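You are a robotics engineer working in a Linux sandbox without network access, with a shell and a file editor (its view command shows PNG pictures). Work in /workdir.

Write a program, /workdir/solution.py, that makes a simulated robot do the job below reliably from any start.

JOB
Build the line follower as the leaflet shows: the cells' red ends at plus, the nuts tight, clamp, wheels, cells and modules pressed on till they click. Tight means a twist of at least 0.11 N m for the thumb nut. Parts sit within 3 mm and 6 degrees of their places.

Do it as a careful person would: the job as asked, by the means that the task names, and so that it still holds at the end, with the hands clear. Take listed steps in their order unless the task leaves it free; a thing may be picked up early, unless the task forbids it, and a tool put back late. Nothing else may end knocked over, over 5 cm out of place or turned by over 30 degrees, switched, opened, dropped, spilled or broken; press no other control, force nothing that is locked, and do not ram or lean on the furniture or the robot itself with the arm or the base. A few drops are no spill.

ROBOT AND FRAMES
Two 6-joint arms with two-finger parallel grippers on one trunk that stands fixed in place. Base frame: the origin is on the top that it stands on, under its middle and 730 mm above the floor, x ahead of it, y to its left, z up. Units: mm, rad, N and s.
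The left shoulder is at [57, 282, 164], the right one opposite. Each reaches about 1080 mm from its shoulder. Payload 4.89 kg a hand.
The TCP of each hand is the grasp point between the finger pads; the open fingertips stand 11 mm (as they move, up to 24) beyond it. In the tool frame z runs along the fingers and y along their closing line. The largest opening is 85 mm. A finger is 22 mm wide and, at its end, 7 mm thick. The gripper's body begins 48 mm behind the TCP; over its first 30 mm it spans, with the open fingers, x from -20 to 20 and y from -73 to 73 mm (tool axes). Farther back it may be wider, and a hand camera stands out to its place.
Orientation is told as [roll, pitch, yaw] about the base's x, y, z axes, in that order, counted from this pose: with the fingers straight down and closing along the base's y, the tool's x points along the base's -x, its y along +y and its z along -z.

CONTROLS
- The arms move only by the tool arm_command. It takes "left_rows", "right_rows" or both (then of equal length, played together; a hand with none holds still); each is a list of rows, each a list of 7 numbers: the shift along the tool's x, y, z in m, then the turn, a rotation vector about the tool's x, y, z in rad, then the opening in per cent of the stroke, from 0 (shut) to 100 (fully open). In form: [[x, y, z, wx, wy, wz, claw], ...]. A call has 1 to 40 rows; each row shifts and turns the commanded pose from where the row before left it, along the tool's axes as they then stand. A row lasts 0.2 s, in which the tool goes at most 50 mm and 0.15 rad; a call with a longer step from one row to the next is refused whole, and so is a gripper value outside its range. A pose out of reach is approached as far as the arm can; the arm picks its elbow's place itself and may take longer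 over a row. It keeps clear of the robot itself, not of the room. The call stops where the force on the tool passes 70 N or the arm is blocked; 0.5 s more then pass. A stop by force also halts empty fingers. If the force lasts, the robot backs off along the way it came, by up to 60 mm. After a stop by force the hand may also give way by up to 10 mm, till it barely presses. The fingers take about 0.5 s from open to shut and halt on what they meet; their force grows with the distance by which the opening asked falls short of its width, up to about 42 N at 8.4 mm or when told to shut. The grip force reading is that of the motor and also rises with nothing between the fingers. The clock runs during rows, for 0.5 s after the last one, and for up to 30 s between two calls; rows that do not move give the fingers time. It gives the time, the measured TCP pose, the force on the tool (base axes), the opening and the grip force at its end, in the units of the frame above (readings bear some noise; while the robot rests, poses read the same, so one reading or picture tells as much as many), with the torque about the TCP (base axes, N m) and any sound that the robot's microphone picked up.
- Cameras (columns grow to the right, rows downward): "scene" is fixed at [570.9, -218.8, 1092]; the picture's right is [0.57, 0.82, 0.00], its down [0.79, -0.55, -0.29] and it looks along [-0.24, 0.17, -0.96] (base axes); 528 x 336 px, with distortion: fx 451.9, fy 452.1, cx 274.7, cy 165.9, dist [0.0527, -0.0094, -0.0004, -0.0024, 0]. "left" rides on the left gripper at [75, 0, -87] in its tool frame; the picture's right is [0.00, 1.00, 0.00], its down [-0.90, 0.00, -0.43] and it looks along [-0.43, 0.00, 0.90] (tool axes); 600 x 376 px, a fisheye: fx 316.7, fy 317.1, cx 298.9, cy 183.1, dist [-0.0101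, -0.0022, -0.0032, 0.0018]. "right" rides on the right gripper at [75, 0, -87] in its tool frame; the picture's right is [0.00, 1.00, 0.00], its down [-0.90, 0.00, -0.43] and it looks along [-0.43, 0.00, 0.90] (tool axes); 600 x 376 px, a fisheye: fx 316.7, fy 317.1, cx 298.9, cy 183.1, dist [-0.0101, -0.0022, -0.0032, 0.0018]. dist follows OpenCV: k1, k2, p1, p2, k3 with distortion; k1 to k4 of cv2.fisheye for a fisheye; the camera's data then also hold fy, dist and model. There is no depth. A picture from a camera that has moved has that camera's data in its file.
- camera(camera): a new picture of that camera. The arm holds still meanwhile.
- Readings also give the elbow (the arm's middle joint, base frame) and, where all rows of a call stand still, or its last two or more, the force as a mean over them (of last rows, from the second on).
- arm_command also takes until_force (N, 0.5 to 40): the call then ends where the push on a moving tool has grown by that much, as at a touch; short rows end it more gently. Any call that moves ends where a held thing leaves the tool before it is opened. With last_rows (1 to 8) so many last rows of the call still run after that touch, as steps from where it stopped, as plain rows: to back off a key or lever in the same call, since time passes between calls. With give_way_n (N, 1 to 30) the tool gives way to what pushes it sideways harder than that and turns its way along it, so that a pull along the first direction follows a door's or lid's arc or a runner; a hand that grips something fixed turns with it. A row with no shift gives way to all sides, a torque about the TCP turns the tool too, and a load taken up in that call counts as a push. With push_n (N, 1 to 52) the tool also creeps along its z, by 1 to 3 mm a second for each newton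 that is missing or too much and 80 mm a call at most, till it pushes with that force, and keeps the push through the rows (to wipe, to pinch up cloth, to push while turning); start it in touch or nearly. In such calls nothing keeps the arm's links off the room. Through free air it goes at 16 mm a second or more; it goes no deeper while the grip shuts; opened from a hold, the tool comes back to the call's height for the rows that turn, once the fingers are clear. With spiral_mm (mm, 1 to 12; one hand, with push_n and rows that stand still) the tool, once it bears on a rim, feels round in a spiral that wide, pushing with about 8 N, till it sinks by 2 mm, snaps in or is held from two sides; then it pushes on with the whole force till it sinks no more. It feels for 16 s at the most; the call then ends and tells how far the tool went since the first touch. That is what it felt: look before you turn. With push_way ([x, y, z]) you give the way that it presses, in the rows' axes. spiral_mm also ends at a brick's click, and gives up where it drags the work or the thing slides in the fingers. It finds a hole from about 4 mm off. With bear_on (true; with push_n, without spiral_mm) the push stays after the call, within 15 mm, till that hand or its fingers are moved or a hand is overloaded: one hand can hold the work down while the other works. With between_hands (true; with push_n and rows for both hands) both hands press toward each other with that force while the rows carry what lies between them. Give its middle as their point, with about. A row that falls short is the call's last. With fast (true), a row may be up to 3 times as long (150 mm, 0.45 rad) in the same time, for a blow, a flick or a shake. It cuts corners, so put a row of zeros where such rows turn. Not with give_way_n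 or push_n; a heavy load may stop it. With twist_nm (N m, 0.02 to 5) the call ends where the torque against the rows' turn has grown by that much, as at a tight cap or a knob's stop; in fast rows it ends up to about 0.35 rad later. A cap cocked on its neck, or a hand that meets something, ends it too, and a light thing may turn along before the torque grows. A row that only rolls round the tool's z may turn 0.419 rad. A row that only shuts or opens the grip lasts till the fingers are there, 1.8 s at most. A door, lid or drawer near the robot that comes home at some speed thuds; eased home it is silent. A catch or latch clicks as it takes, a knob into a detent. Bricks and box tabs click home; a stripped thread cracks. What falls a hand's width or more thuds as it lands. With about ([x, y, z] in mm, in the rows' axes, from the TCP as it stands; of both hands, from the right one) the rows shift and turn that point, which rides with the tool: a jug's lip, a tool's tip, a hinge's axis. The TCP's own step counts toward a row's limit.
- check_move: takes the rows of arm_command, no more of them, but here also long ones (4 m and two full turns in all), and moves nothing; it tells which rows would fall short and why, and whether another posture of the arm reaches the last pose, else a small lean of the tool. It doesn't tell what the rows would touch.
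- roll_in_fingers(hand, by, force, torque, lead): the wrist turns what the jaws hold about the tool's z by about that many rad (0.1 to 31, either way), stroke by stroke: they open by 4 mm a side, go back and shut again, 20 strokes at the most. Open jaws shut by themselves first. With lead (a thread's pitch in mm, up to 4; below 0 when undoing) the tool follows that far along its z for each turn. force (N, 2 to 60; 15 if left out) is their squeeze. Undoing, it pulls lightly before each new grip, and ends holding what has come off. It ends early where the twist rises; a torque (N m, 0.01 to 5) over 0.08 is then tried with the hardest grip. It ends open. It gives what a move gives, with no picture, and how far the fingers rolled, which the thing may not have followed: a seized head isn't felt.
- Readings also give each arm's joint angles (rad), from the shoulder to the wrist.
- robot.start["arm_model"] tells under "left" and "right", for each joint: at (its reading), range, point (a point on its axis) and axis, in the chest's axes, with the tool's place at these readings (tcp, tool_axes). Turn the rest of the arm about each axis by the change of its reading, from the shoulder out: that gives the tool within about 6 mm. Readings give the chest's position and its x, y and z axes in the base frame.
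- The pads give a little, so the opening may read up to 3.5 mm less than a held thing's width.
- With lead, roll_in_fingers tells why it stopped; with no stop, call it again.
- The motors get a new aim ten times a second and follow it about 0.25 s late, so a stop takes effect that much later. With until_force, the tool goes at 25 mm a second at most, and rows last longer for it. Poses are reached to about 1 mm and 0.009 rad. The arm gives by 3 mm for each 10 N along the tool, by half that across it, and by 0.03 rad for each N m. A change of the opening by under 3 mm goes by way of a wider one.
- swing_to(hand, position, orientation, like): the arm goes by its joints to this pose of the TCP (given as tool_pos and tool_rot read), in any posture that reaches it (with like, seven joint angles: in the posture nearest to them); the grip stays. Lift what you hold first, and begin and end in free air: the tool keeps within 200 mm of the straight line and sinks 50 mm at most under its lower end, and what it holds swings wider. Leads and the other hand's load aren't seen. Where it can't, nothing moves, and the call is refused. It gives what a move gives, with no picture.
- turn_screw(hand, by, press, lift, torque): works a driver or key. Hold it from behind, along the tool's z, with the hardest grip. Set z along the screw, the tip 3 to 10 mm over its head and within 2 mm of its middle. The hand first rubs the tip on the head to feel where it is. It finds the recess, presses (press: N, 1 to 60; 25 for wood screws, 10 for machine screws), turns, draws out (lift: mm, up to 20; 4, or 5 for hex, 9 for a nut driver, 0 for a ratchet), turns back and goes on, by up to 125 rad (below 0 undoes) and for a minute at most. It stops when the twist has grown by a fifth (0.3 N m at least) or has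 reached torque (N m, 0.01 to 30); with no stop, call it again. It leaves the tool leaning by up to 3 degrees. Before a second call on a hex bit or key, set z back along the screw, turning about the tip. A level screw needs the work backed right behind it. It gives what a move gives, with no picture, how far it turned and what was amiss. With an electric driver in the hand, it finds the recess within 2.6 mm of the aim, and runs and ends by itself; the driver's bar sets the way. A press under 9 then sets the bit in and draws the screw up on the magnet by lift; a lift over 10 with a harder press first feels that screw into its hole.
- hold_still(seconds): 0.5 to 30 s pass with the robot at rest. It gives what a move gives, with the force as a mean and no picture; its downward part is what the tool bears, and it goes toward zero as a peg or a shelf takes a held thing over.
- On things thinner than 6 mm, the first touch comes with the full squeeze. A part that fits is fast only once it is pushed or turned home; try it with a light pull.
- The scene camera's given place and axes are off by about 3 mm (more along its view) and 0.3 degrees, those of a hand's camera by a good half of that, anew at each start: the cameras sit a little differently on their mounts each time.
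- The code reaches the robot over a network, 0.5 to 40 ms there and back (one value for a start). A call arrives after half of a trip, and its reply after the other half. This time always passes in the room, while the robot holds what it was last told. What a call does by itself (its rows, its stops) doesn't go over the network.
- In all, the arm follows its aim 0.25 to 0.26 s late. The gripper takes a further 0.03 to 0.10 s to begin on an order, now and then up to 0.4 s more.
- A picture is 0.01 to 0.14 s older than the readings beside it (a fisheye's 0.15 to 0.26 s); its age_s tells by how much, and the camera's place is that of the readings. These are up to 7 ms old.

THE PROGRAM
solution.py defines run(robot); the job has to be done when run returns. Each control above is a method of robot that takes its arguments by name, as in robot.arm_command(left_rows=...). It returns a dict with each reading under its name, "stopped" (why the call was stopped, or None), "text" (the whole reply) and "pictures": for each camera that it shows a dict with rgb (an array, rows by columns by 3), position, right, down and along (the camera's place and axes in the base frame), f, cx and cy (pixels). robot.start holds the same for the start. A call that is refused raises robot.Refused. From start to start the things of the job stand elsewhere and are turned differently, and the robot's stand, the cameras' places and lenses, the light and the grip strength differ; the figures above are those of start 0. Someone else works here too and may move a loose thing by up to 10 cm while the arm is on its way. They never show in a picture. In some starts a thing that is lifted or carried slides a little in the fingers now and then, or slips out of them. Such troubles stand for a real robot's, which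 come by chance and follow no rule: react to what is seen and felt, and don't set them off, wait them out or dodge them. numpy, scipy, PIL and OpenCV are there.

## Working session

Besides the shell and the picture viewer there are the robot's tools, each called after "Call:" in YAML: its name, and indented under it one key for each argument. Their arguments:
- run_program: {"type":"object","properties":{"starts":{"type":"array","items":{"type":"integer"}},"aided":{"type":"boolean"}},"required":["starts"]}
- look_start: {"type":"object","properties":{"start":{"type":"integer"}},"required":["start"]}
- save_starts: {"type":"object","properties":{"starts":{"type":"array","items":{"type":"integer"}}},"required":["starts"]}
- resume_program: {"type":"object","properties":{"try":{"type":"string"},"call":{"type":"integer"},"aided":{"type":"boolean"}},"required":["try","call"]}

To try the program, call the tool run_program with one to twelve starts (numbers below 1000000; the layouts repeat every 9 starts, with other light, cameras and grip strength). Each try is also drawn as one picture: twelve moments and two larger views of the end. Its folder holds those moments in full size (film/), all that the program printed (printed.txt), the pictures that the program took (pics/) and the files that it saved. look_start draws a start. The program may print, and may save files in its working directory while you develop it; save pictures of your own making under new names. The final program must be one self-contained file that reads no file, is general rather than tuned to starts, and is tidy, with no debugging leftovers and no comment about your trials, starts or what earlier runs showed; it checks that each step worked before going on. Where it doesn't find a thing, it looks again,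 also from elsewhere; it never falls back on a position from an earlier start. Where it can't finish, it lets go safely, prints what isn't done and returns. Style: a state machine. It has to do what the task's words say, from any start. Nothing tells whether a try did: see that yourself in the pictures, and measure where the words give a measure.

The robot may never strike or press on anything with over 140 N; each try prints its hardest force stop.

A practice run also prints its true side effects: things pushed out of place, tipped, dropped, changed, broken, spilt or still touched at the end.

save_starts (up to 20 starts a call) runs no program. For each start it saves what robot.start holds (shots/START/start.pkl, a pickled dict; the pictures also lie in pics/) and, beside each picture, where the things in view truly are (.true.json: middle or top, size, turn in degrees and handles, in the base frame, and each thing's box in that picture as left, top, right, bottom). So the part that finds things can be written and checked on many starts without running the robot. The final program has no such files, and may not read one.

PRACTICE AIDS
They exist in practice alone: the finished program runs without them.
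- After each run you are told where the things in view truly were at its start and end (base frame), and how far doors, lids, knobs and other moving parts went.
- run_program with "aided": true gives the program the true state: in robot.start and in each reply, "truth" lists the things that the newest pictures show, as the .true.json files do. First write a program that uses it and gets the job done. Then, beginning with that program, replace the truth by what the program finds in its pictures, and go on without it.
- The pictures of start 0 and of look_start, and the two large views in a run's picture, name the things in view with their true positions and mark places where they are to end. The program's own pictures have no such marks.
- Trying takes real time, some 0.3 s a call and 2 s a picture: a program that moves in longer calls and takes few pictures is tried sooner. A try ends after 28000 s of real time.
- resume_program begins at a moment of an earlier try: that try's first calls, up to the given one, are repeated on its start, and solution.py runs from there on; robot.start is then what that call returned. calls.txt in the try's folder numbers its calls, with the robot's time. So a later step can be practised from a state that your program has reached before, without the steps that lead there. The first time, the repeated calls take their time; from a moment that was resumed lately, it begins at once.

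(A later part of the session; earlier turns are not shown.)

```bash
cd /workdir; cat src/g_plan.py; cat src/d_kit.py
```

```text
# ------------------------------------------------------------------------------------------------
# Planning: poses of the hand that are in reach and keep clear of things
# ------------------------------------------------------------------------------------------------

HOVER, SAG = 55.0, 7.0


class Bench:
    """What is known to stand on the table."""

    def __init__(self, place):
        self.tray, self.chassis = Thing(TRAY, place), Thing(CHASSIS, place)
        self.fitted, self.loose, self.nests = {}, [], []

    @property
    def assembly(self):
        return [self.chassis, *self.fitted.values()]

    @property
    def ground(self):
        return self.tray.place[2] + FLOOR

    def wanted(self, kind):
        return sum(seat.kind is kind and seat not in self.fitted for seat in SEATS)

    def missing(self):
        return [kind for kind in KINDS if sum(thing.kind is kind for thing in self.loose) < self.wanted(kind)]

    def free_places(self, kind):
        """Empty places on the tray, the nearest to the chassis first; nests are left out for their chocks."""
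        low, high = self.bounds(self.assembly + self.loose + self.nests)[:, :, :2]
        spots = np.array(list(itertools.product(range(-300, 301, 20), range(-120, 101, 20))), float)
        room = np.linalg.norm(np.maximum(np.maximum(low - spots[:, None], spots[:, None] - high), 0), axis=2).min(1)
        spots = spots[(room > kind.shape.reach + 22) & (np.abs(spots[:, 1]) < 150 - kind.shape.reach)]
        return [self.tray.pose @ shift(x, y, FLOOR) for x, y in sorted(spots, key=np.linalg.norm)]

    def things(self, *but):
        return [thing for thing in (self.tray, *self.assembly, *self.loose) if thing not in but]

    def under_leaflet(self, points):
        """How much higher the points would have to be to keep clear of the leaflet behind the tray."""
        local = apply(inverse(self.tray.pose), points)
        return ((local[:, 1] - 175) / 0.45 - local[:, 2] + 1e3 * np.minimum(local[:, 1] - 160, 0)).max()

    def bounds(self, things):
        """The lower and upper corners of boxes round all solids, in the tray's frame."""
        corners = []
        for thing in things:
            T, shape = inverse(self.tray.pose) @ thing.pose, thing.kind.shape
            centre, half = apply(T, shape.centre), shape.half @ np.abs(T[:3, :3]).T
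            corners.append(np.stack([centre - half, centre + half]))
        return np.concatenate(corners, 1)


def lean(T):
    return np.degrees(np.arccos(np.clip(-T[..., 2, 2], -1, 1)))


def backed(tool, distance):
    return tool @ shift(z=-distance)


@functools.lru_cache(maxsize=None)
def holds(kind):
    """The ways to hold a part: the grip, the tool's pose in the part's frame, and a cost."""
    found = []
    for grip, side, pitch in itertools.product(kind.grips, BOTH if kind.round_axis is None else [1], range(0, 360, 10)):
        y = side * grip.axis
        z = spin(y * np.radians(pitch)) @ np.roll(grip.axis, 1)
        for extra in {0, grip.spare / 2, grip.spare}:
            place = grip.point + z * (grip.depth + extra - fingertip(grip.width))
            found.append((grip, pose(place, np.c_[np.cross(y, z), y, z]), grip.cost - extra))
    return found


@dataclass
class Plan:
    """How to take a part, and where it is to go: to a seat or else onto the tray."""
    thing: Thing
    origin: np.ndarray
    grip: Grip
    hold: np.ndarray
    opening: float
    goal: np.ndarray
    release: float
    seat: Seat = None


class Planner:
    def __init__(self, arm, bench, camera):
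        self.arm, self.bench, self.camera = arm, bench, camera

    def strain(self, T):
        """A cost for leaning the tool, for bringing the wrist close to the shoulder and for winding it up."""
        wrist = T[..., :3, 3] - 242 * T[..., :3, 2] - self.arm.chain.point[0]
        radius = np.hypot(wrist[..., 0], wrist[..., 1])
        winding = wrap(np.arctan2(-T[..., 1, 0], -T[..., 0, 0]) - np.arctan2(wrist[..., 1], wrist[..., 0]))
        cost = lean(T) ** 2 / 60 + 0.15 * np.maximum(300 - radius, 0) + 0.4 * winding ** 2
        return np.where((radius > 255) & (lean(T) < 52), cost, np.inf)

    def free(self, tool, width, things):
        points, room = hand_points(round(width, 1))
        points = apply(tool, points)
        near = sorted(things, key=lambda thing: np.linalg.norm(thing.place - tool[:3, 3]))
        return self.bench.under_leaflet(points) < 0 and not any(
            thing.kind.shape.touches(apply(inverse(thing.pose), points), room)
            for thing in near if np.linalg.norm(thing.place - tool[:3, 3]) < thing.kind.shape.reach + 160)

    def viewpoint(self, target, distance, wish):
        """The pose, turned as nearly as wished, that has the target in the middle of the picture."""
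        leans = [np.zeros(3)] + [spin(Z * k * np.pi / 4) @ X * a for k in range(8) for a in (0.2, 0.4, 0.6)]
        yaw, wished_lean = yaw_and_lean(wish)
        sight = self.camera[:3, 3] + distance * self.camera[:3, 2]
        turns = [wish] + [upright(yaw + k * np.pi / 6, lean) for k in range(12) for lean in leans + [wished_lean]]
        poses = np.array([pose(target - R @ sight, R) for R in turns])
        cost = 0.3 * self.strain(poses) + 30 * np.linalg.norm(poses[:, :3, :3] - wish, axis=(1, 2))
        for i in np.argsort(cost)[:np.isfinite(cost).sum()]:
            T = poses[i]
            if self.rise(T, STROKE, None) <= 0 and self.arm.posture(T) is not None and self.arm.can_go(T):
                return T
        raise Trouble("no place to look from")

    def rise(self, tool, width, load):
        """How much higher the hand and its load would have to be to pass over everything."""
        bench, pieces = self.bench, hand_pieces(round(width))
        points = apply(tool, hand_points(round(width))[0])
        local, starts = apply(inverse(bench.tray.pose), points), np.cumsum([0] + [len(p) for p, _ in pieces[:-1]])
        own = np.stack([np.minimum.reduceat(local, starts), np.maximum.reduceat(local, starts)])
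        if load:
            own = np.concatenate([own, bench.bounds([Thing(load.kind, moved(tool @ load.pose, -SAG * Z))])], 1)
        low, high = bench.bounds(bench.things())
        over = ((own[0, :, None, :2] < high[:, :2] + 14) & (own[1, :, None, :2] > low[:, :2] - 14)).all(2)
        rises = (high[:, 2] - own[0, :, None, 2])[over]
        return max(rises.max(initial=FLOOR - own[0, :, 2].min()) + 11, bench.under_leaflet(points))

    def above(self, tool):
        """The pose, raised as far as the open hand needs to keep clear."""
        return moved(tool, Z * max(self.rise(tool, STROKE, None), 0))

    def route(self, goal, width, load=None):
        """Poses from where the hand is to the goal that pass low over everything."""
        arm, way = self.arm, [self.arm.aim]
        for corner in arm.sweep(arm.aim, arm.joints, goal):
            way += arm.line(way[-1], corner, 25)
        heights = np.array([T[2, 3] + max(self.rise(T, width, load), 0) for T in way])
        heights = np.max([heights, np.r_[heights[1:], 0], np.r_[0, heights[:-1]]], 0)
        heights = np.minimum(np.maximum.accumulate(heights), np.maximum.accumulate(heights[::-1])[::-1])
        return [moved(T, Z * (height - T[2, 3])) for T, height in zip(way, heights)] + [goal]

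    def opening(self, tool, grip, thing, margins):
        """The first of the openings at which the hand can come to this part and leave it, or None."""
        others = self.bench.things(thing)
        if not self.free(tool, grip.width, others):
            return None
        for margin in margins:
            width = min(grip.width + margin, STROKE)
            if all(self.free(backed(tool, d), width, others + [thing]) for d in (0, 12, 30)):
                return width
        return None

    def plan(self, things, goals, way=-Z):
        """The easiest way to bring one of these parts to one of the goals, or None."""
        kind, options = things[0].kind, []
        sources = [(thing, thing.pose @ turned) for thing in things for turned in likenesses(kind)]
        origins, goals = (np.array(a) for a in ([T for _, T in sources], [T @ S for T in goals for S in likenesses(kind)]))
        for grip, hold, cost in holds(kind):
            pick_cost, place_cost = self.strain(origins @ hold), self.strain(goals @ hold)
            options.append((cost + pick_cost.min() + place_cost.min(), grip, hold, pick_cost, place_cost))
        best, least = None, np.inf
        for bound, grip, hold, pick_cost, place_cost in sorted(options, key=lambda option: option[0]):
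            if bound > least - 2:
                break
            place = self.cheapest(place_cost, lambda i: self.placing(Thing(kind, goals[i]), grip, hold, way))
            pick = place and self.cheapest(pick_cost, lambda i: self.picking(sources[i][0], grip, origins[i] @ hold))
            if pick:
                cost = bound - pick_cost.min() - place_cost.min() + pick[0] + place[0]
                if cost < least:
                    thing, origin = sources[pick[1]]
                    least, best = cost, Plan(thing, origin, grip, hold, pick[2], goals[place[1]], place[2])
        return best

    def to_seat(self, things, seat):
        chassis = self.bench.chassis.pose
        plan = self.plan(things, [chassis @ seat.pose], chassis[:3, :3] @ seat.way)
        if plan:
            plan.seat = seat
        return plan

    def aside(self, things, seat):
        """A move to a place and side from which the part can go to its seat, or else onto another side."""
        kind, places = seat.kind, self.bench.free_places(seat.kind)[:12:3]
        ways = [[place @ turn(Z, heading) @ rest for place in places for heading in range(0, 360, 45)] for rest in rests(kind)]
        plans = [plan for plan in (self.plan(things, goals) for goals in ways if goals) if plan]
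        useful = (plan for plan in plans if self.to_seat([Thing(kind, plan.goal)], seat))
        tipped = (plan for plan in plans if np.abs(plan.goal[2, :3] - plan.origin[2, :3]).max() > 0.7)
        return next(itertools.chain(useful, tipped), None)

    @staticmethod
    def cheapest(costs, check):
        """The cost, index and opening of the cheapest choice that passes the check; narrow openings cost more."""
        for i in np.argsort(costs)[:min(np.isfinite(costs).sum(), 24)]:
            opening, penalty = check(i)
            if opening:
                return costs[i] + penalty, i, opening
        return None

    def picking(self, thing, grip, tool):
        opening = self.opening(tool, grip, thing, (18, 11, 6))
        if opening and self.arm.can_work(backed(tool, HOVER), tool, moved(tool, 40 * Z)):
            return opening, 0.5 * (min(grip.width + 18, STROKE) - opening)
        return None, 0

    def placing(self, thing, grip, hold, way):
        tool = thing.pose @ hold
        opening = self.opening(tool, grip, thing, (5, 3.6))
        if opening and self.arm.can_work(moved(tool, -15 * way + 60 * Z), tool, backed(tool, HOVER)):
            return opening, 0
        return None, 0


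# ------------------------------------------------------------------------------------------------
# The kit. The chassis' frame lies in the middle of its plate's top, y to the rear, x to the side
# of the plus contacts. Each part's frame lies in its middle.
# ------------------------------------------------------------------------------------------------

# Each paint: its colour beside the tray's blue, its darkest shade, and its glare.
PAINTS = [((85, 150, 195), 0.3, 12), ((19, 26, 33), 0.4, 115), ((162, 186, 194), 0.5, 50), ((127, 153, 173), 0.35, 120),
          ((175, 168, 5), 0.12, 130), ((25, 112, 60), 0.55, 150), ((48, 167, 86), 0.3, 60), ((29, 70, 150), 0.42, 140),
          ((154, 35, 32), 0.42, 100), ((22, 156, 163), 0.42, 125), ((109, 133, 153), 0.27, 45), ((52, 92, 124), 0.5, 170)]
TRAY_BLUE, BLACK, WHITE, STEEL, YELLOW, GREEN, LIME, BLUE, RED, TEAL, GREY, MIRROR, UNKNOWN = range(13)
BOTH = (-1, 1)
PLATE_HEIGHT, FLOOR = 28.6, -19.6
STUDS = [(-34, 82.3), (34, 82.3), (-34, -65.7), (34, -65.7)]
CRADLES = (-13.8, -44.8)


@dataclass
class Grip:
    """Where the pads may hold a part, how far beyond that point the fingertips must reach, and how much more helps."""
    point: tuple
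    axis: np.ndarray
    width: float
    depth: float
    spare: float = 0.0
    cost: float = 0.0


@dataclass(eq=False)
class Kind:
    """A kind of part. It looks the same when turned about round_axis or by a half turn about a flip axis.

    It is packed lying on one of its first few sides."""
    name: str
    shape: Shape
    grips: tuple = ()
    round_axis: np.ndarray = None
    flips: tuple = ()
    sides: int = 1


@dataclass(eq=False)
class Thing:
    kind: Kind
    pose: np.ndarray

    @property
    def place(self):
        return self.pose[:3, 3]


@dataclass(eq=False)
class Seat:
    """A part's place on the chassis and the way into it.

    The part engages so many mm ahead of its place. It is home at the click of a push, or else within its slack."""
    name: str
    kind: Kind
    pose: np.ndarray
    engage: float
    push: float = 0.0
    way: tuple = (0, 0, -1)
    slack: float = 2.0


TRAY = Kind("tray", Shape(
    [box((3.5, -1, FLOOR - 4.5), (750, 316, 9), TRAY_BLUE)]
    + [box((k * x, y, FLOOR / 2 - 0.75), (w, d, -FLOOR - 1.5), GREY)
       for k in BOTH for x, y, w, d in ((49.6, -17.2, 5.7, 58.6), (30, 96.6, 19.6, 5.7), (37.8, -96.3, 13, 5.7))]))

CHASSIS = Kind("chassis", Shape(
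    [box((0, 0, -2), (91, 184.1, 4), RED), box((0, -84.45, 3.65), (25.8, 4.6, 7.3), BLACK)]
    + [rod(2, (x, y, 23), 4.8, 46, UNKNOWN) for x, y in STUDS]
    + [solid for k in BOTH for solid in (
        rod(2, (k * 10, 38.3, 10.7), 10.5, 21.4, RED), rod(2, (k * 10, 38.3, 26), 5.6, 8.6, RED),
        *[box((k * 31.5 + j * 11.3, 38.8, 2.8), (3.3, 67.6, 5.6), RED) for j in BOTH],
        *[box((k * 31.5, 38.8 + j * 32.2, 2.8), (19.3, 3.3, 5.6), RED) for j in BOTH])]
    + [solid for y in CRADLES for solid in (
        box((0, y, 0.75), (67, 7.5, 1.5), BLACK),
        box((-35.4, y, 8.4), (4.3, 15.8, 16.8), BLACK), box((35.4, y, 8.4), (4.3, 15.8, 16.8), WHITE),
        *[box((k * 24, y + j * 11.1, 6), (5.7, 2.8, 12), BLACK) for k in BOTH for j in BOTH])]))

MOTOR = Kind("motor", Shape(
    bevelled((0, 11.5, 0), (18.7, 37, 22), 1.5, YELLOW)
    + bevelled((0, -28.6, 0), (18.7, 3.2, 22), 1.2, BLACK)
    + [rod(1, (0, -17, 0), 18.2, 20, STEEL), rod(0, (-12.1, 19, 0), 8, 5.4, YELLOW), rod(0, (-19.2, 19, 0), 5.4, 9, WHITE)]),
    (Grip((0, -19, 0), X, 18.8, 0, 3), Grip((0, 0, 0), Y, 61, 0, 3, 25), Grip((0, 0, 0), Z, 22, 0, 3, 10)), sides=2)

CLAMP = Kind("clamp", Shape(
    [box((0, 0, 0), (80, 18, 10), LIME)] + [rod(2, (k * 10, 0, 0), 6.1, 10.1, UNKNOWN) for k in BOTH]),
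    (Grip((0, 0, 0), Y, 18, -1, 3), Grip((0, 0, 0), Z, 10, 0, 3, 10), Grip((0, 0, 0), X, 80, -3, 0, 30)), flips=(Z,))

WHEEL = Kind("wheel", Shape(
    [rod(0, (0, 0, 0), 54.4, 17.5, BLACK, 43), rod(0, (0, 0, 0), 55.8, 6, BLACK, 44), rod(0, (2, 0, 0), 45, 13, YELLOW),
     rod(0, (8.75, 0, 0), 43.1, 0.4, STEEL), rod(0, (8.75, 0, 0), 6, 0.6, BLACK)]),
    (Grip((-3, 0, 0), Y, 55.6, 3.5, 1), Grip((0, 0, 0), Y, 55.6, 3.5, 0, 5)), round_axis=X)

SENSOR = Kind("line sensor", Shape(
    [box((0, 0, 5.7), (56, 24, 1.6), GREEN), box((0, 5, -0.8), (56, 14, 11.4), BLACK),
     box((0, -7, -0.8), (56, 10, 11.4), GREEN)]
    + [rod(2, (x, -7.5, 6.5), 3.6, 0.2, WHITE) for x in (-22, -11, 0, 11, 22)]),
    (Grip((0, 0, 0), Y, 24, 0, 3), Grip((0, 0, 0), X, 56, 0, 3, 20), Grip((0, 0, 0), Z, 13, 0, 3, 10)))

CELL = Kind("cell", Shape(
    [rod(0, (-4.7, 0, 0), 17.9, 53, TEAL), rod(0, (26.5, 0, 0), 17.9, 9.4, RED), rod(0, (0, 0, 0), 8.4, 65, STEEL)]),
    (Grip((0, 0, 0), Y, 18.4, 2.5, 1),), round_axis=X)

PILLAR = Kind("pillar", Shape(
    [rod(2, (0, 0, 0), 13.6, 35.8, MIRROR), rod(2, (0, 0, 0), 13.4, 36, STEEL), rod(2, (0, 0, 0), 5.2, 36.2, BLACK)]),
    (Grip((0, 0, 9), Y, 13.6, 2, 3), Grip((0, 0, 0), Z, 36, 0, 3, 20)), round_axis=Z, flips=(X,))

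DECK = Kind("top deck", Shape(
    [box((0, 0, -5.5), (52, 148, 4), WHITE), box((0, 0, 2), (13.7, 35.8, 11), BLACK),
     box((0, 60, -0.25), (13.5, 7.5, 6.5), BLACK), box((0, -69, -0.25), (21.5, 5.8, 6.5), BLACK)]
    + [box((0, k * 74, -5.5), (90, 20, 4), WHITE) for k in BOTH]
    + [rod(2, (k * 34, j * 74, -5.5), 5.9, 4.1, UNKNOWN) for k in BOTH for j in BOTH]),
    (Grip((0, 0, 2), Y, 36, -1, 3), Grip((0, 0, 2), X, 13.7, -1, 3, 2), Grip((0, 0, -5.5), X, 52, -0.5, 0, 30)))

NUT = Kind("thumb nut", Shape([rod(2, (0, 0, 1.5), 22.3, 9.5, BLACK), rod(2, (0, 0, -0.1), 12, 13.8, BLACK)]),
           (Grip((0, 0, 0), Y, 22.4, -0.5),), round_axis=Z)

SONAR = Kind("sonar", Shape(
    [box((0, 0, -10.4), (39.7, 15.4, 10.2), BLACK), box((0, 4, 6), (43.2, 2.7, 22.6), BLUE)]
    + [rod(1, (k * 12.5, -1.5, 6.7), 15.8, 11, STEEL) for k in BOTH]),
    (Grip((0, -1, 3), Y, 13.5, 2, 3), Grip((0, 0, -3), X, 43.6, 0, 3, 30)))

DRIVER = Kind("motor driver", Shape(
    [box((0, 0, -5.3), (27.6, 19.7, 9.4), BLACK), box((0, 0, 0.2), (27.6, 19.7, 1.6), RED),
     box((0, 0, 5.25), (15.9, 12.5, 8.5), BLACK)]),
    (Grip((0, 0, -4.5), Y, 19.8, -1, 3), Grip((0, 0, -4.5), X, 27.6, -1, 3, 10)), flips=(Z,))

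CONTROLLER = Kind("controller", Shape(
    [box((0, 0, -4.3), (39.8, 57.6, 13.4), BLACK), box((0, 0, 3.2), (39.8, 57.6, 1.6), BLUE),
     box((0, 23.5, 7.5), (10.8, 9, 7), STEEL), box((0, -6.6, 4.7), (12.2, 12.2, 1.4), BLACK)]
    + [box((k * 17, -4.2, 6.15), (2.8, 39.5, 4.3), BLACK) for k in BOTH]),
    (Grip((0, 0, -3.5), X, 40.2, 0, 3), Grip((0, 0, -3.5), Y, 58, 0, 3, 20)))

# The leaflet's steps, in their order.
SEATS = [
    Seat("first motor", MOTOR, shift(-31.5, 38.8, 10.6), 5.6),
    Seat("second motor", MOTOR, shift(31.5, 38.8, 10.6) @ turn(Y, 180), 5.6),
    Seat("clamp", CLAMP, shift(0, 38.3, 27), 8.5, 20),
    Seat("first wheel", WHEEL, shift(-55.3, 57.8, 10), 9.5, 12, (1, 0, 0)),
    Seat("second wheel", WHEEL, shift(55.3, 57.8, 10) @ turn(Z, 180), 9.5, 12, (-1, 0, 0)),
    Seat("line sensor", SENSOR, shift(0, -89.7, 6.5), 7.3, 20),
    *[Seat(f"cell {i + 1}", CELL, shift(0, y, 10.6), 15, 20) for i, y in enumerate(CRADLES)],
    *[Seat(f"pillar {i + 1}", PILLAR, shift(x, y, 18), 46, slack=10) for i, (x, y) in enumerate(STUDS)],
    Seat("top deck", DECK, shift(0, 8.3, 43.5), 10),
    *[Seat(f"thumb nut {i + 1}", NUT, shift(*STUDS[k], 47), 7, slack=5.3) for i, k in enumerate((0, 3, 1, 2))],
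    Seat("sonar", SONAR, shift(0, -60.7, 55.5), 6.5, 20),
    Seat("motor driver", DRIVER, shift(0, 68.3, 50), 6.5, 20),
    Seat("controller", CONTROLLER, shift(0, 8.3, 51), 11, 20),
]
KINDS = list(dict.fromkeys(seat.kind for seat in SEATS))


# ------------------------------------------------------------------------------------------------
# The hand, in the tool's frame
# ------------------------------------------------------------------------------------------------

def fingertip(width):
    """How far the fingertips stand beyond the TCP at this opening."""
    return np.sqrt(57.5 ** 2 - (width / 2 - 5.7) ** 2) - 33.3


def bar(a, b, thick, wide, spacing):
    """Points on the skin of a bar from a to b in the y-z plane."""
    a, b = np.r_[0, a], np.r_[0, b]
    axes = [X * wide / 2, unit(np.cross(X, b - a)) * thick / 2, (b - a) / 2]
    steps = [np.linspace(-1, 1, int(2 * np.linalg.norm(v) / spacing) + 2) for v in axes]
    grid = np.stack(np.meshgrid(*steps), -1).reshape(-1, 3)
    return (a + b) / 2 + grid[np.abs(grid).max(1) == 1] @ np.array(axes)


@functools.lru_cache(maxsize=None)
def hand_pieces(width):
    """The hand's pieces as points, each with the room that it needs; the fingers' pieces come first."""
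    h, t = width / 2, fingertip(width)
    crank = (55 + 7 * width / STROKE, -64 - 23 * width / STROKE)
    finger = [((h + 3.5, t), (h + 3.5, t - 37.5), 7, 22, 3.5, 1.2), ((h + 10, t - 8), (h + 10, t - 44), 6, 16, 4, 0.3),
              ((h + 7.5, t - 39), (13, -77), 13, 39, 6, 3), ((h + 4, t - 43), (h + 31, t - 52), 14, 24, 6, 3),
              ((h + 25.5, t - 46), crank, 14, 24, 6, 3)]
    pieces = [(bar(*piece[:5]) * [1, k, 1], piece[5]) for piece in finger for k in BOTH]
    return pieces + [(bar((0, -50), (0, -78), 90, 40, 10), 4), (bar((0, -78), (0, -105), 135, 76, 14), 7),
                     (bar((0, -105), (0, -290), 90, 90, 25), 12), (bar((0, -75), (0, -120), 55, 55, 14) + 70 * X, 7)]


@functools.lru_cache(maxsize=None)
def hand_points(width):
    pieces = hand_pieces(width)
    return np.concatenate([p for p, _ in pieces]), np.concatenate([np.full(len(p), room) for p, room in pieces])
```

```bash
cd /workdir; cat src/c_arm.py; cat dev/harness.py; cd dev; python lg.py 21
```

```text
# ------------------------------------------------------------------------------------------------
# The arm
# ------------------------------------------------------------------------------------------------

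DOWN = np.diag([-1.0, 1.0, -1.0])
STROKE = 85.0
JOINTS = [0, 1, 3, 4, 5, 6]


class Trouble(Exception):
    """A step did not work out."""


def upright(yaw, lean=np.zeros(3)):
    """The tool's axes: fingers down, turned by yaw, then leant by a level rotation vector."""
    return spin(lean) @ spin(Z * yaw) @ DOWN


def yaw_and_lean(R):
    lean = unit(np.cross(-Z, R[:, 2])) * np.radians(angle_between(-Z, R[:, 2]))
    level = spin(-lean) @ R @ DOWN
    return np.arctan2(level[1, 0], level[0, 0]), lean


def wrap(angle):
    return (angle + np.pi) % (2 * np.pi) - np.pi


class Chain:
    """The kinematics of one arm."""

    def __init__(self, start, side):
        model, chest = start["arm_model"][side], pose(start["chest position"], np.array(start["chest axes"]).T)
        self.at, self.range = np.array(model["at"])[JOINTS], np.array(model["range"])[JOINTS]
        self.point = apply(chest, model["point"])[JOINTS]
        self.axis = unit(np.array(model["axis"])[JOINTS] @ chest[:3, :3].T)
        self.tool = chest @ pose(model["tcp"], Rotation.from_matrix(np.array(model["tool_axes"]).T).as_matrix())

    def forward(self, q):
        """The tool's pose, and a point and the axis of each joint."""
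        T, points, axes = np.eye(4), [], []
        for point, axis, angle in zip(self.point, self.axis, q - self.at):
            points.append(apply(T, point)), axes.append(T[:3, :3] @ axis)
            R = spin(axis * angle)
            T = T @ pose(point - R @ point, R)
        return T @ self.tool, np.array(points), np.array(axes)

    def solve(self, target, q):
        """The joint angles near q that give this pose, or None."""
        weight = np.repeat([1 / 300, 1], 3)
        for _ in range(40):
            T, points, axes = self.forward(q)
            error = gap(T, target) * weight
            if np.linalg.norm(error) < 1e-3:
                q = np.r_[q[:5], wrap(q[5])]
                return q if ((q > self.range[:, 0] + 0.06) & (q < self.range[:, 1] - 0.06)).all() else None
            J = np.c_[np.cross(axes, T[:3, 3] - points), axes].T * weight[:, None]
            step = np.linalg.solve(J.T @ J + 1e-4 * np.eye(6), J.T @ error)
            q = q + step / max(1, np.abs(step).max() / 0.5)
        return None


class Arm:
    def __init__(self, robot, side):
        self.robot, self.side, self.reply = robot, side, dict(robot.start)
        self.chain = Chain(robot.start, side)
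        self.aim, self.opening, self.clicks = self.pose, min(self.width, STROKE), 0

    def call(self, control, **arguments):
        self.reply.update({"stopped": None, **getattr(self.robot, control)(**arguments)})
        self.clicks += any(re.match("heard.*(snap|click)", line) for line in self.reply["text"].splitlines())
        return self.reply

    def reading(self, name):
        return np.array(self.reply[f"{self.side}_{name}"], float)

    @property
    def pose(self):
        return pose(self.reading("tool_pos"), Rotation.from_euler("xyz", self.reading("tool_rot")).as_matrix() @ DOWN)

    @property
    def joints(self):
        return self.reading("joint angles")[JOINTS]

    @property
    def width(self):
        return float(self.reading("gripper_width"))

    @property
    def force(self):
        return self.reading("force")

    def row(self, A, B):
        step = inverse(A) @ B
        claw = float(np.clip(100 * self.opening / STROKE, 0, 100))
        return [*(step[:3, 3] / 1000).tolist(), *spin_vector(step[:3, :3]).tolist(), claw]

    def line(self, A, B, step=45.0):
        """Poses from A to B, a row apart."""
        whole = gap(A, B)
        n = int(np.ceil(max(np.linalg.norm(whole[:3]) / step, np.linalg.norm(whole[3:]) / 0.14, 1)))
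        return [nudged(A, whole * (i + 1) / n) for i in range(n)]

    def move(self, *way, opening=None, step=45.0, rest=1, **options):
        """Goes through these poses and rests for some rows; tells whether the call ran to its end."""
        self.opening = self.opening if opening is None else opening
        poses = [self.aim]
        for target in way:
            poses += self.line(poses[-1], target, step)
        poses += [poses[-1]] * rest
        rows = [self.row(A, B) for A, B in zip(poses, poses[1:])]
        for i in range(0, len(rows), 40):
            if self.call("arm_command", **{f"{self.side}_rows": rows[i:i + 40]}, **options)["stopped"]:
                break
        miss = gap(self.pose, poses[-1])
        arrived = not self.reply["stopped"] and np.linalg.norm(miss[:3]) < 7 and np.linalg.norm(miss[3:]) < 0.06
        at_ease = rest > 1 and np.linalg.norm(self.force) < 3
        self.aim = self.pose if at_ease or not arrived or "push_n" in options else poses[-1]
        return arrived

    def roll(self, angle, **options):
        """Turns the tool about its own axis; tells whether the call ran to its end."""
        n = int(abs(angle) / 0.41) + 1
        rows = [self.row(np.eye(4), pose(R=spin(Z * angle / n)))] * n + [self.row(np.eye(4), np.eye(4))]
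        self.call("arm_command", **{f"{self.side}_rows": rows}, **options)
        self.aim = self.pose
        return not self.reply["stopped"]

    def settle(self, target, tolerance=0.3, tries=4):
        """Corrects the aim until the measured pose is the target."""
        for _ in range(tries):
            miss = gap(self.pose, target)
            if np.linalg.norm(miss[:3] * [1, 1, 0.5]) < tolerance and np.linalg.norm(miss[3:]) < tolerance / 60:
                break
            self.move(nudged(self.aim, miss * 0.8), rest=2)

    def posture(self, T):
        """The joint angles for this pose with the elbow up, or None."""
        ends = (self.chain.tool, T)
        wrists = [P[:3, 3] - 242 * P[:3, 2] - self.chain.point[0] for P in ends]
        swing = wrap(np.diff([np.arctan2(wrist[1], wrist[0]) for wrist in wrists])[0])
        yaw = np.diff([yaw_and_lean(P[:3, :3])[0] for P in ends])[0]
        q = self.chain.solve(T, self.chain.at + [swing, 0, 0, 0, 0, wrap(swing - yaw)])
        return q if q is not None and q[2] > 0.35 and 0.5 < q[4] < 2.6 and abs(q[5]) < 2.9 else None

    def sweep(self, A, qa, B):
        """Poses from A to B that turn the hand the way round which its last joint allows."""
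        qb = self.posture(B)
        if qb is None:
            raise Trouble("a pose is out of reach")
        (yaw_a, lean_a), (yaw_b, lean_b) = yaw_and_lean(A[:3, :3]), yaw_and_lean(B[:3, :3])
        by_joints = (qb[0] - qa[0]) - (qb[5] - qa[5])
        swing = by_joints + wrap(yaw_b - yaw_a - by_joints)
        n = int(max(abs(swing) / 0.55, np.linalg.norm(lean_b - lean_a) / 0.55, 0)) + 1
        return [pose(A[:3, 3] + s * (B - A)[:3, 3], upright(yaw_a + s * swing, lean_a + s * (lean_b - lean_a)))
                for s in (np.arange(n) + 1) / n]

    def reaches(self, *way):
        poses = [self.aim, *way]
        rows = [self.row(A, B) for A, B in zip(poses, poses[1:])]
        return "every row is in reach" in self.robot.check_move(**{f"{self.side}_rows": rows})["text"]

    def can_go(self, first, *more):
        return self.reaches(*self.sweep(self.aim, self.joints, first), *more)

    def can_work(self, *way):
        return all(self.posture(T) is not None for T in way)
import lib,pickle,time,traceback
from lib import *
np.set_printoptions(precision=1,suppress=True,linewidth=200)
Mi=inverse(turn(Z,45))
def show(T):
    m=Mi@T; return '(%.1f %.1f %.1f | %.0f %.0f %.0f)'%(*m[:3,3],*Rotation.from_matrix(m[:3,:3]).as_euler('xyz',degrees=True))
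def go(robot):
    F=open('log.txt','w'); t0=time.time(); S=[]; n=[0]; TR=[]
    def fmt(a):
        if isinstance(a,Thing): return a.kind.name+show(a.pose)
        if isinstance(a,Rating): return 's%.2f p%.2f e%.2f g%.0f'%(a.seen,a.paint,a.edges,a.gain)
        if isinstance(a,np.ndarray) and a.shape==(6,): return '['+' '.join('%.1f'%x for x in a*[1,1,1,57.3,57.3,57.3])+']'
        if isinstance(a,np.ndarray): return '['+' '.join('%.1f'%x for x in a.ravel())+']'
        if isinstance(a,float): return '%.1f'%a
        return str(a)
    def note(*a):
        if a[0] in ('chassis','inspect','shut','  touch','  press','  rolled'):
            a=[np.r_[Mi[:3,:3]@x[:3],Mi[:3,:3]@x[3:]] if isinstance(x,np.ndarray) and x.shape==(6,) else Mi[:3,:3]@x if isinstance(x,np.ndarray) and x.shape==(3,) else x for x in a]
        print(' ',*map(fmt,a),file=F,flush=True)
        if a[0]=='in hand' and 'truth' in robot.start:
            now=truth_in_tool((b.arm.pose@b.held.pose)[:3,3])
            if 1.6<np.linalg.norm(now[0]-ref[0][0])<30 or np.linalg.norm(now[0])<40 and abs(now[1]-ref[0][1])>4: print('   true slide',fmt(now[0]-ref[0][0]),'tilt',ref[0][1],now[1],file=F,flush=True)
    ref=[None]
    def truth_in_tool(p):
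        t=min(TR[-1][1],key=lambda t:np.linalg.norm(t['centre']-p))
        return apply(inverse(b.arm.pose),t['centre']),t.get('tilt')
    lib.note=note
    def pr(*a): print(*a); print('!!',*a,file=F,flush=True)
    lib.print=pr
    call=Arm.call
    def logged(self,control,**k):
        r=call(self,control,**k); n[0]+=1
        ex=[l[:170] for l in r['text'].split('\n') if l.startswith(('stopped','heard'))]
        if ex and not ('until_force' in k or 'push_n' in k or control=='roll_in_fingers') or any('thud' in l or 'leaves' in l or 'left the' in l for l in ex): note('   call',n[0],control,ex)
        if 'truth' in r and control=='camera': TR.append((len(S),r['truth']))
        return r
    Arm.call=logged
    move=Arm.move
    def mv(self,*way,**k):
        ok=move(self,*way,**k)
        if not ok and way and not ('until_force' in k or 'push_n' in k): note('   move failed',n[0],gap(self.pose,way[-1]),self.reply['stopped'],self.force,self.joints)
        return ok
    Arm.move=mv
    b=Build(robot); look=b.look; cur=['']
    def l():
        s=look(); d=dict(b.arm.reply['pictures']['right']); d['rgb']=cv2.imencode('.png',d['rgb'])[1]
        S.append(dict(pic=d,tool=b.arm.pose,width=b.arm.width,mount=b.mounting,state=cur[0],seat=b.next_seat() and b.next_seat().name,held=b.held and (b.held.kind.name,b.held.pose),
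          tray=b.bench.tray.pose,chassis=b.bench.chassis.pose,fitted=[(k.name,t.pose) for k,t in b.bench.fitted.items()],loose=[(t.kind.name,t.pose) for t in b.bench.loose],goal=b.goal))
        if cur[0]=='grasp':
            S[-1]['state']='shut'
            if 'truth' in robot.start: ref[0]=truth_in_tool(b.plan.thing.place)
        return s
    b.look=l
    for name in 'make_room find_kit calibrate survey choose approach grasp carry insert tighten release inspect recover put_back give_up finish'.split():
        if not hasattr(b,name): continue
        def wrap_(f,name=name):
            def g():
                cur[0]=name
                if name not in ('approach','grasp','release','insert','inspect','carry','tighten'):
                    print(name,b.bench and b.next_seat() and b.next_seat().name,'t=%.0f real=%.0f call=%d pic=%d'%(b.arm.reply['t'],time.time()-t0,n[0],len(S)),file=F,flush=True)
                r=f()
                if name=='choose' and b.plan: note('plan','seat' if b.plan.seat else 'aside',b.plan.thing,'w',b.plan.grip.width,'lean %.0f %.0f'%(lean(b.plan.origin@b.plan.hold),lean(b.plan.goal@b.plan.hold)))
                return r
            g.__name__=name; return g
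        setattr(b,name,wrap_(getattr(b,name)))
    try: b.run()
    except Exception: traceback.print_exc(file=F); raise
    finally:
        F.flush(); pickle.dump(dict(S=S,TR=TR),open('data.pkl','wb'))
== 021_start6
  first wheel: touches 2 hovers 1; 
  line sensor: touches 1 hovers 2; 
  cell 2: touches 1 hovers 1;  true slide [0.0 0.9 -0.2] tilt 2 21
  pillar 3: touches 8 hovers 2; in hand [-6.6 0.0 5.1 0.0 -9.4 0.0] 0.67;in hand [1.7 0.0 1.5 0.0 7.3 0.0] 0.70; true slide [0.3 -0.2 0.5] tilt 0 9;in hand [1.2 0.0 -4.4 0.0 -4.8 0.0] 0.59;in hand [0.6 0.0 1.8 0.0 5.5 0.0] 0.69; true slide [0.5 -0.7 0.4] tilt 0 7;!! insert: the pillar does not go into its place;in hand [3.0 0.0 -3.9 0.0 1.4 0.0] 0.86;in hand [-2.9 0.0 -1.5 0.0 -11.1 0.0] 0.76;in hand [-2.3 0.0 4.2 0.0 1.4 0.0] 0.80; true slide [-0.2 0.1 0.2] tilt 1 11;in hand [4.1 0.0 -1.0 0.0 9.0 0.0] 0.78; true slide [-0.1 -0.5 -0.6] tilt 1 10
  thumb nut 2: touches 3 hovers 2; in hand [0.6 0.0 -3.4 0.0 8.3 0.0] 0.18;in hand [-3.7 0.0 5.7 0.0 -45.5 0.0] 0.19; true slide [-0.1 0.0 0.2] tilt 0 6;!! tighten: the nut did not come tight; found thumb nut(314.9 -314.1 16.0 | -0 -0 -45)
  None: touches 0 hovers 0; !! The line follower is built.
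  last: finish None t=1482 real=2163 call=811 pic=111
== 021_start7
  first motor: touches 2 hovers 1; 
  clamp: touches 1 hovers 3; !! grasp: the fingers met something at the clamp;!! grasp: the fingers met something at the clamp; forgot clamp(530.2 -132.2 13.6 | -0 -0 180) s1.00 p0.22 e0.02 g-5599; found clamp(485.1 -146.3 13.6 | -0 -0 -0)
  line sensor: touches 1 hovers 2; 
  cell 2: touches 1 hovers 1;  true slide [0.7 0.2 -0.3] tilt 0 22
  pillar 4: touches 1 hovers 1; in hand [-3.7 0.0 4.3 0.0 -2.1 0.0] 0.90
  thumb nut 1: touches 2 hovers 1; 
  None: touches 0 hovers 0; !! The line follower is built.
  last: finish None t=1266 real=1910 call=716 pic=102
== 021_start8
  first wheel: touches 3 hovers 1; 
  line sensor: touches 1 hovers 2; 
  cell 2: touches 1 hovers 1;  true slide [0.4 0.7 0.2] tilt 1 22
  pillar 3: touches 1 hovers 1; in hand [-1.0 0.0 1.6 0.0 0.2 0.0] 0.74
  pillar 4: touches 12 hovers 3; in hand [-6.0 0.0 4.8 0.0 -6.4 0.0] 0.70; true slide [0.0 -0.3 -0.0] tilt 1 7;in hand [1.4 0.0 -1.7 0.0 0.1 0.0] 0.67; true slide [0.1 0.5 0.3] tilt 1 7;!! insert: the pillar does not go into its place;in hand [-1.3 0.0 -0.6 0.0 -4.4 0.0] 0.83;in hand [-3.2 0.0 4.3 0.0 -0.4 0.0] 0.82;!! insert: the pillar does not go into its place;in hand [0.9 0.0 -2.4 0.0 -1.6 0.0] 0.49;in hand [-1.5 0.0 -0.6 0.0 -4.9 0.0] 0.91;in hand [-1.4 0.0 3.5 0.0 2.8 0.0] 0.87; true slide [0.9 0.2 -0.1] tilt 0 5
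  top deck: touches 6 hovers 2; !! insert: the top deck does not go into its place
  None: touches 0 hovers 0; !! The line follower is built.
  last: finish None t=1492 real=2350 call=816 pic=122
== 021_start9
  line sensor: touches 1 hovers 2; 
  cell 2: touches 1 hovers 1;  true slide [-0.2 -0.3 -0.1] tilt 0 22
  pillar 2: touches 1 hovers 1; in hand [-0.2 0.0 1.7 0.0 2.4 0.0] 0.48
  pillar 4: touches 1 hovers 1; in hand [-1.3 0.0 1.8 0.0 -0.6 0.0] 0.86
  motor driver: touches 1 hovers 2; 
  controller: touches 1 hovers 1; in hand [-0.2 0.0 7.6 0.0 0.5 0.0] 0.73
  None: touches 0 hovers 0; !! The line follower is built.
  last: finish None t=1147 real=1757 call=616 pic=98
```

```bash
cd /workdir; awk '/^choose pillar 3/,/^choose pillar 4/' runs/021_start6/log.txt | cut -c1-170 | head -90
```

```text
choose pillar 3 t=416 real=606 call=261 pic=56
  plan seat pillar(-72.8 -369.6 27.1 | -0 0 0) w 13.6 lean 20 20
  hover pillar(-71.8 -370.4 27.1 | -0 -0 0) s1.00 p0.91 e0.71 g1263
  shut 13.7 [0.3 0.1 0.7 0.0 -0.0 0.2]
  in hand [-6.6 0.0 5.1 0.0 -9.4 0.0] 0.67
  chassis [0.5 -0.1 0.0 0.0 0.0 0.1] s0.37 p0.90 e0.69 g26997
    touch 39.0 [-0.1 -1.0 39.0 0.1 -0.4 -0.2] [0.2 -0.5 0.5] 0
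    press 5 38.9 [0.2 -1.2 38.9 0.2 -0.2 -0.3] [-0.3 0.4 3.8] 0
  in hand [1.7 0.0 1.5 0.0 7.3 0.0] 0.70
   true slide [0.3 -0.2 0.5] tilt 0 9
  chassis [0.5 -0.2 0.0 0.0 0.0 0.1] s0.32 p0.89 e0.67 g21860
    touch 37.9 [-0.3 0.1 37.9 0.2 -0.0 0.2] [0.1 0.4 0.8] 0
    press 5 38.0 [0.4 0.1 38.0 0.2 0.0 0.2] [-0.8 0.3 3.1] 0
  in hand [1.2 0.0 -4.4 0.0 -4.8 0.0] 0.59
  chassis [0.0 0.1 0.0 -0.0 -0.0 -0.3] s0.36 p0.92 e0.66 g25300
    touch 42.8 [-0.9 -0.2 42.8 -0.2 0.4 0.1] [1.1 -0.1 0.9] 0
    press 5 42.6 [0.2 -0.2 42.6 -0.2 0.5 0.2] [0.3 -0.3 4.0] 0
  in hand [0.6 0.0 1.8 0.0 5.5 0.0] 0.69
   true slide [0.5 -0.7 0.4] tilt 0 7
  chassis [-0.0 0.1 0.0 0.0 0.0 0.0] s0.33 p0.91 e0.71 g23979
    touch 41.1 [0.1 0.9 41.1 -0.0 0.2 -0.0] [-0.4 -0.3 0.6] 0
    press 5 41.1 [0.4 0.8 41.1 0.0 0.3 -0.0] [-0.5 0.2 4.3] 0
!! insert: the pillar does not go into its place
recover pillar 3 t=506 real=750 call=309 pic=62
put_back pillar 3 t=506 real=750 call=309 pic=62
  in hand [3.0 0.0 -3.9 0.0 1.4 0.0] 0.86
  chassis [-0.0 -0.0 0.0 -0.0 -0.0 -0.0] s0.00 p0.00 e0.00 g0
    touch 0.0 [-0.0 0.2 0.0 -0.3 0.1 -0.4] [0.2 -1.1 0.7] 0
    press 5 0.0 [0.1 0.3 0.0 -0.3 0.2 -0.3] [-0.6 0.1 3.8] 0
choose pillar 3 t=524 real=774 call=323 pic=64
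  plan seat pillar(-72.5 -369.6 27.1 | -0 -0 0) w 13.6 lean 20 20
  hover pillar(-72.6 -370.0 27.1 | -0 -0 0) s1.00 p0.93 e0.62 g1360
  shut 13.6 [0.1 -0.5 -0.5 -0.2 0.3 -0.3]
  in hand [-2.9 0.0 -1.5 0.0 -11.1 0.0] 0.76
  chassis [-0.3 -0.2 0.0 -0.0 0.0 0.1] s0.37 p0.91 e0.72 g27183
    touch 46.3 [0.2 0.3 46.3 -0.1 -0.1 -0.1] [0.7 0.3 0.0] 0
    press 5 46.1 [0.0 -0.4 46.1 -0.0 -0.0 -0.1] [-0.1 -0.6 4.1] 0
  in hand [-2.3 0.0 4.2 0.0 1.4 0.0] 0.80
   true slide [-0.2 0.1 0.2] tilt 1 11
  chassis [0.7 0.0 0.0 -0.0 0.0 0.1] s0.30 p0.86 e0.65 g20385
    touch 41.5 [-0.2 -0.2 41.5 0.1 -0.1 -0.1] [0.1 0.6 0.7] 0
    press 5 41.4 [0.5 -0.7 41.4 0.1 0.1 -0.1] [-0.4 -0.0 6.6] 0
  in hand [4.1 0.0 -1.0 0.0 9.0 0.0] 0.78
   true slide [-0.1 -0.5 -0.6] tilt 1 10
  chassis [-0.4 -0.1 -0.0 0.0 0.0 0.1] s0.31 p0.89 e0.64 g21076
    touch -0.7 [0.7 0.3 -0.7 0.1 0.2 0.1] [-0.3 -0.0 -1.1] 0
    press 5 -2.5 [0.9 -0.5 -2.5 0.1 0.4 0.1] [-1.1 0.5 5.7] 0
  chassis [-0.0 0.3 0.0 0.0 -0.0 -0.4] s0.51 p0.86 e0.76 g38456
  inspect [-0.1 -0.6 -0.0 -0.1 -0.1 0.0] s0.85 p0.91 e0.68 g1136 s0.85 p0.88 e0.71 g1078
choose pillar 4 t=595 real=883 call=364 pic=70
```

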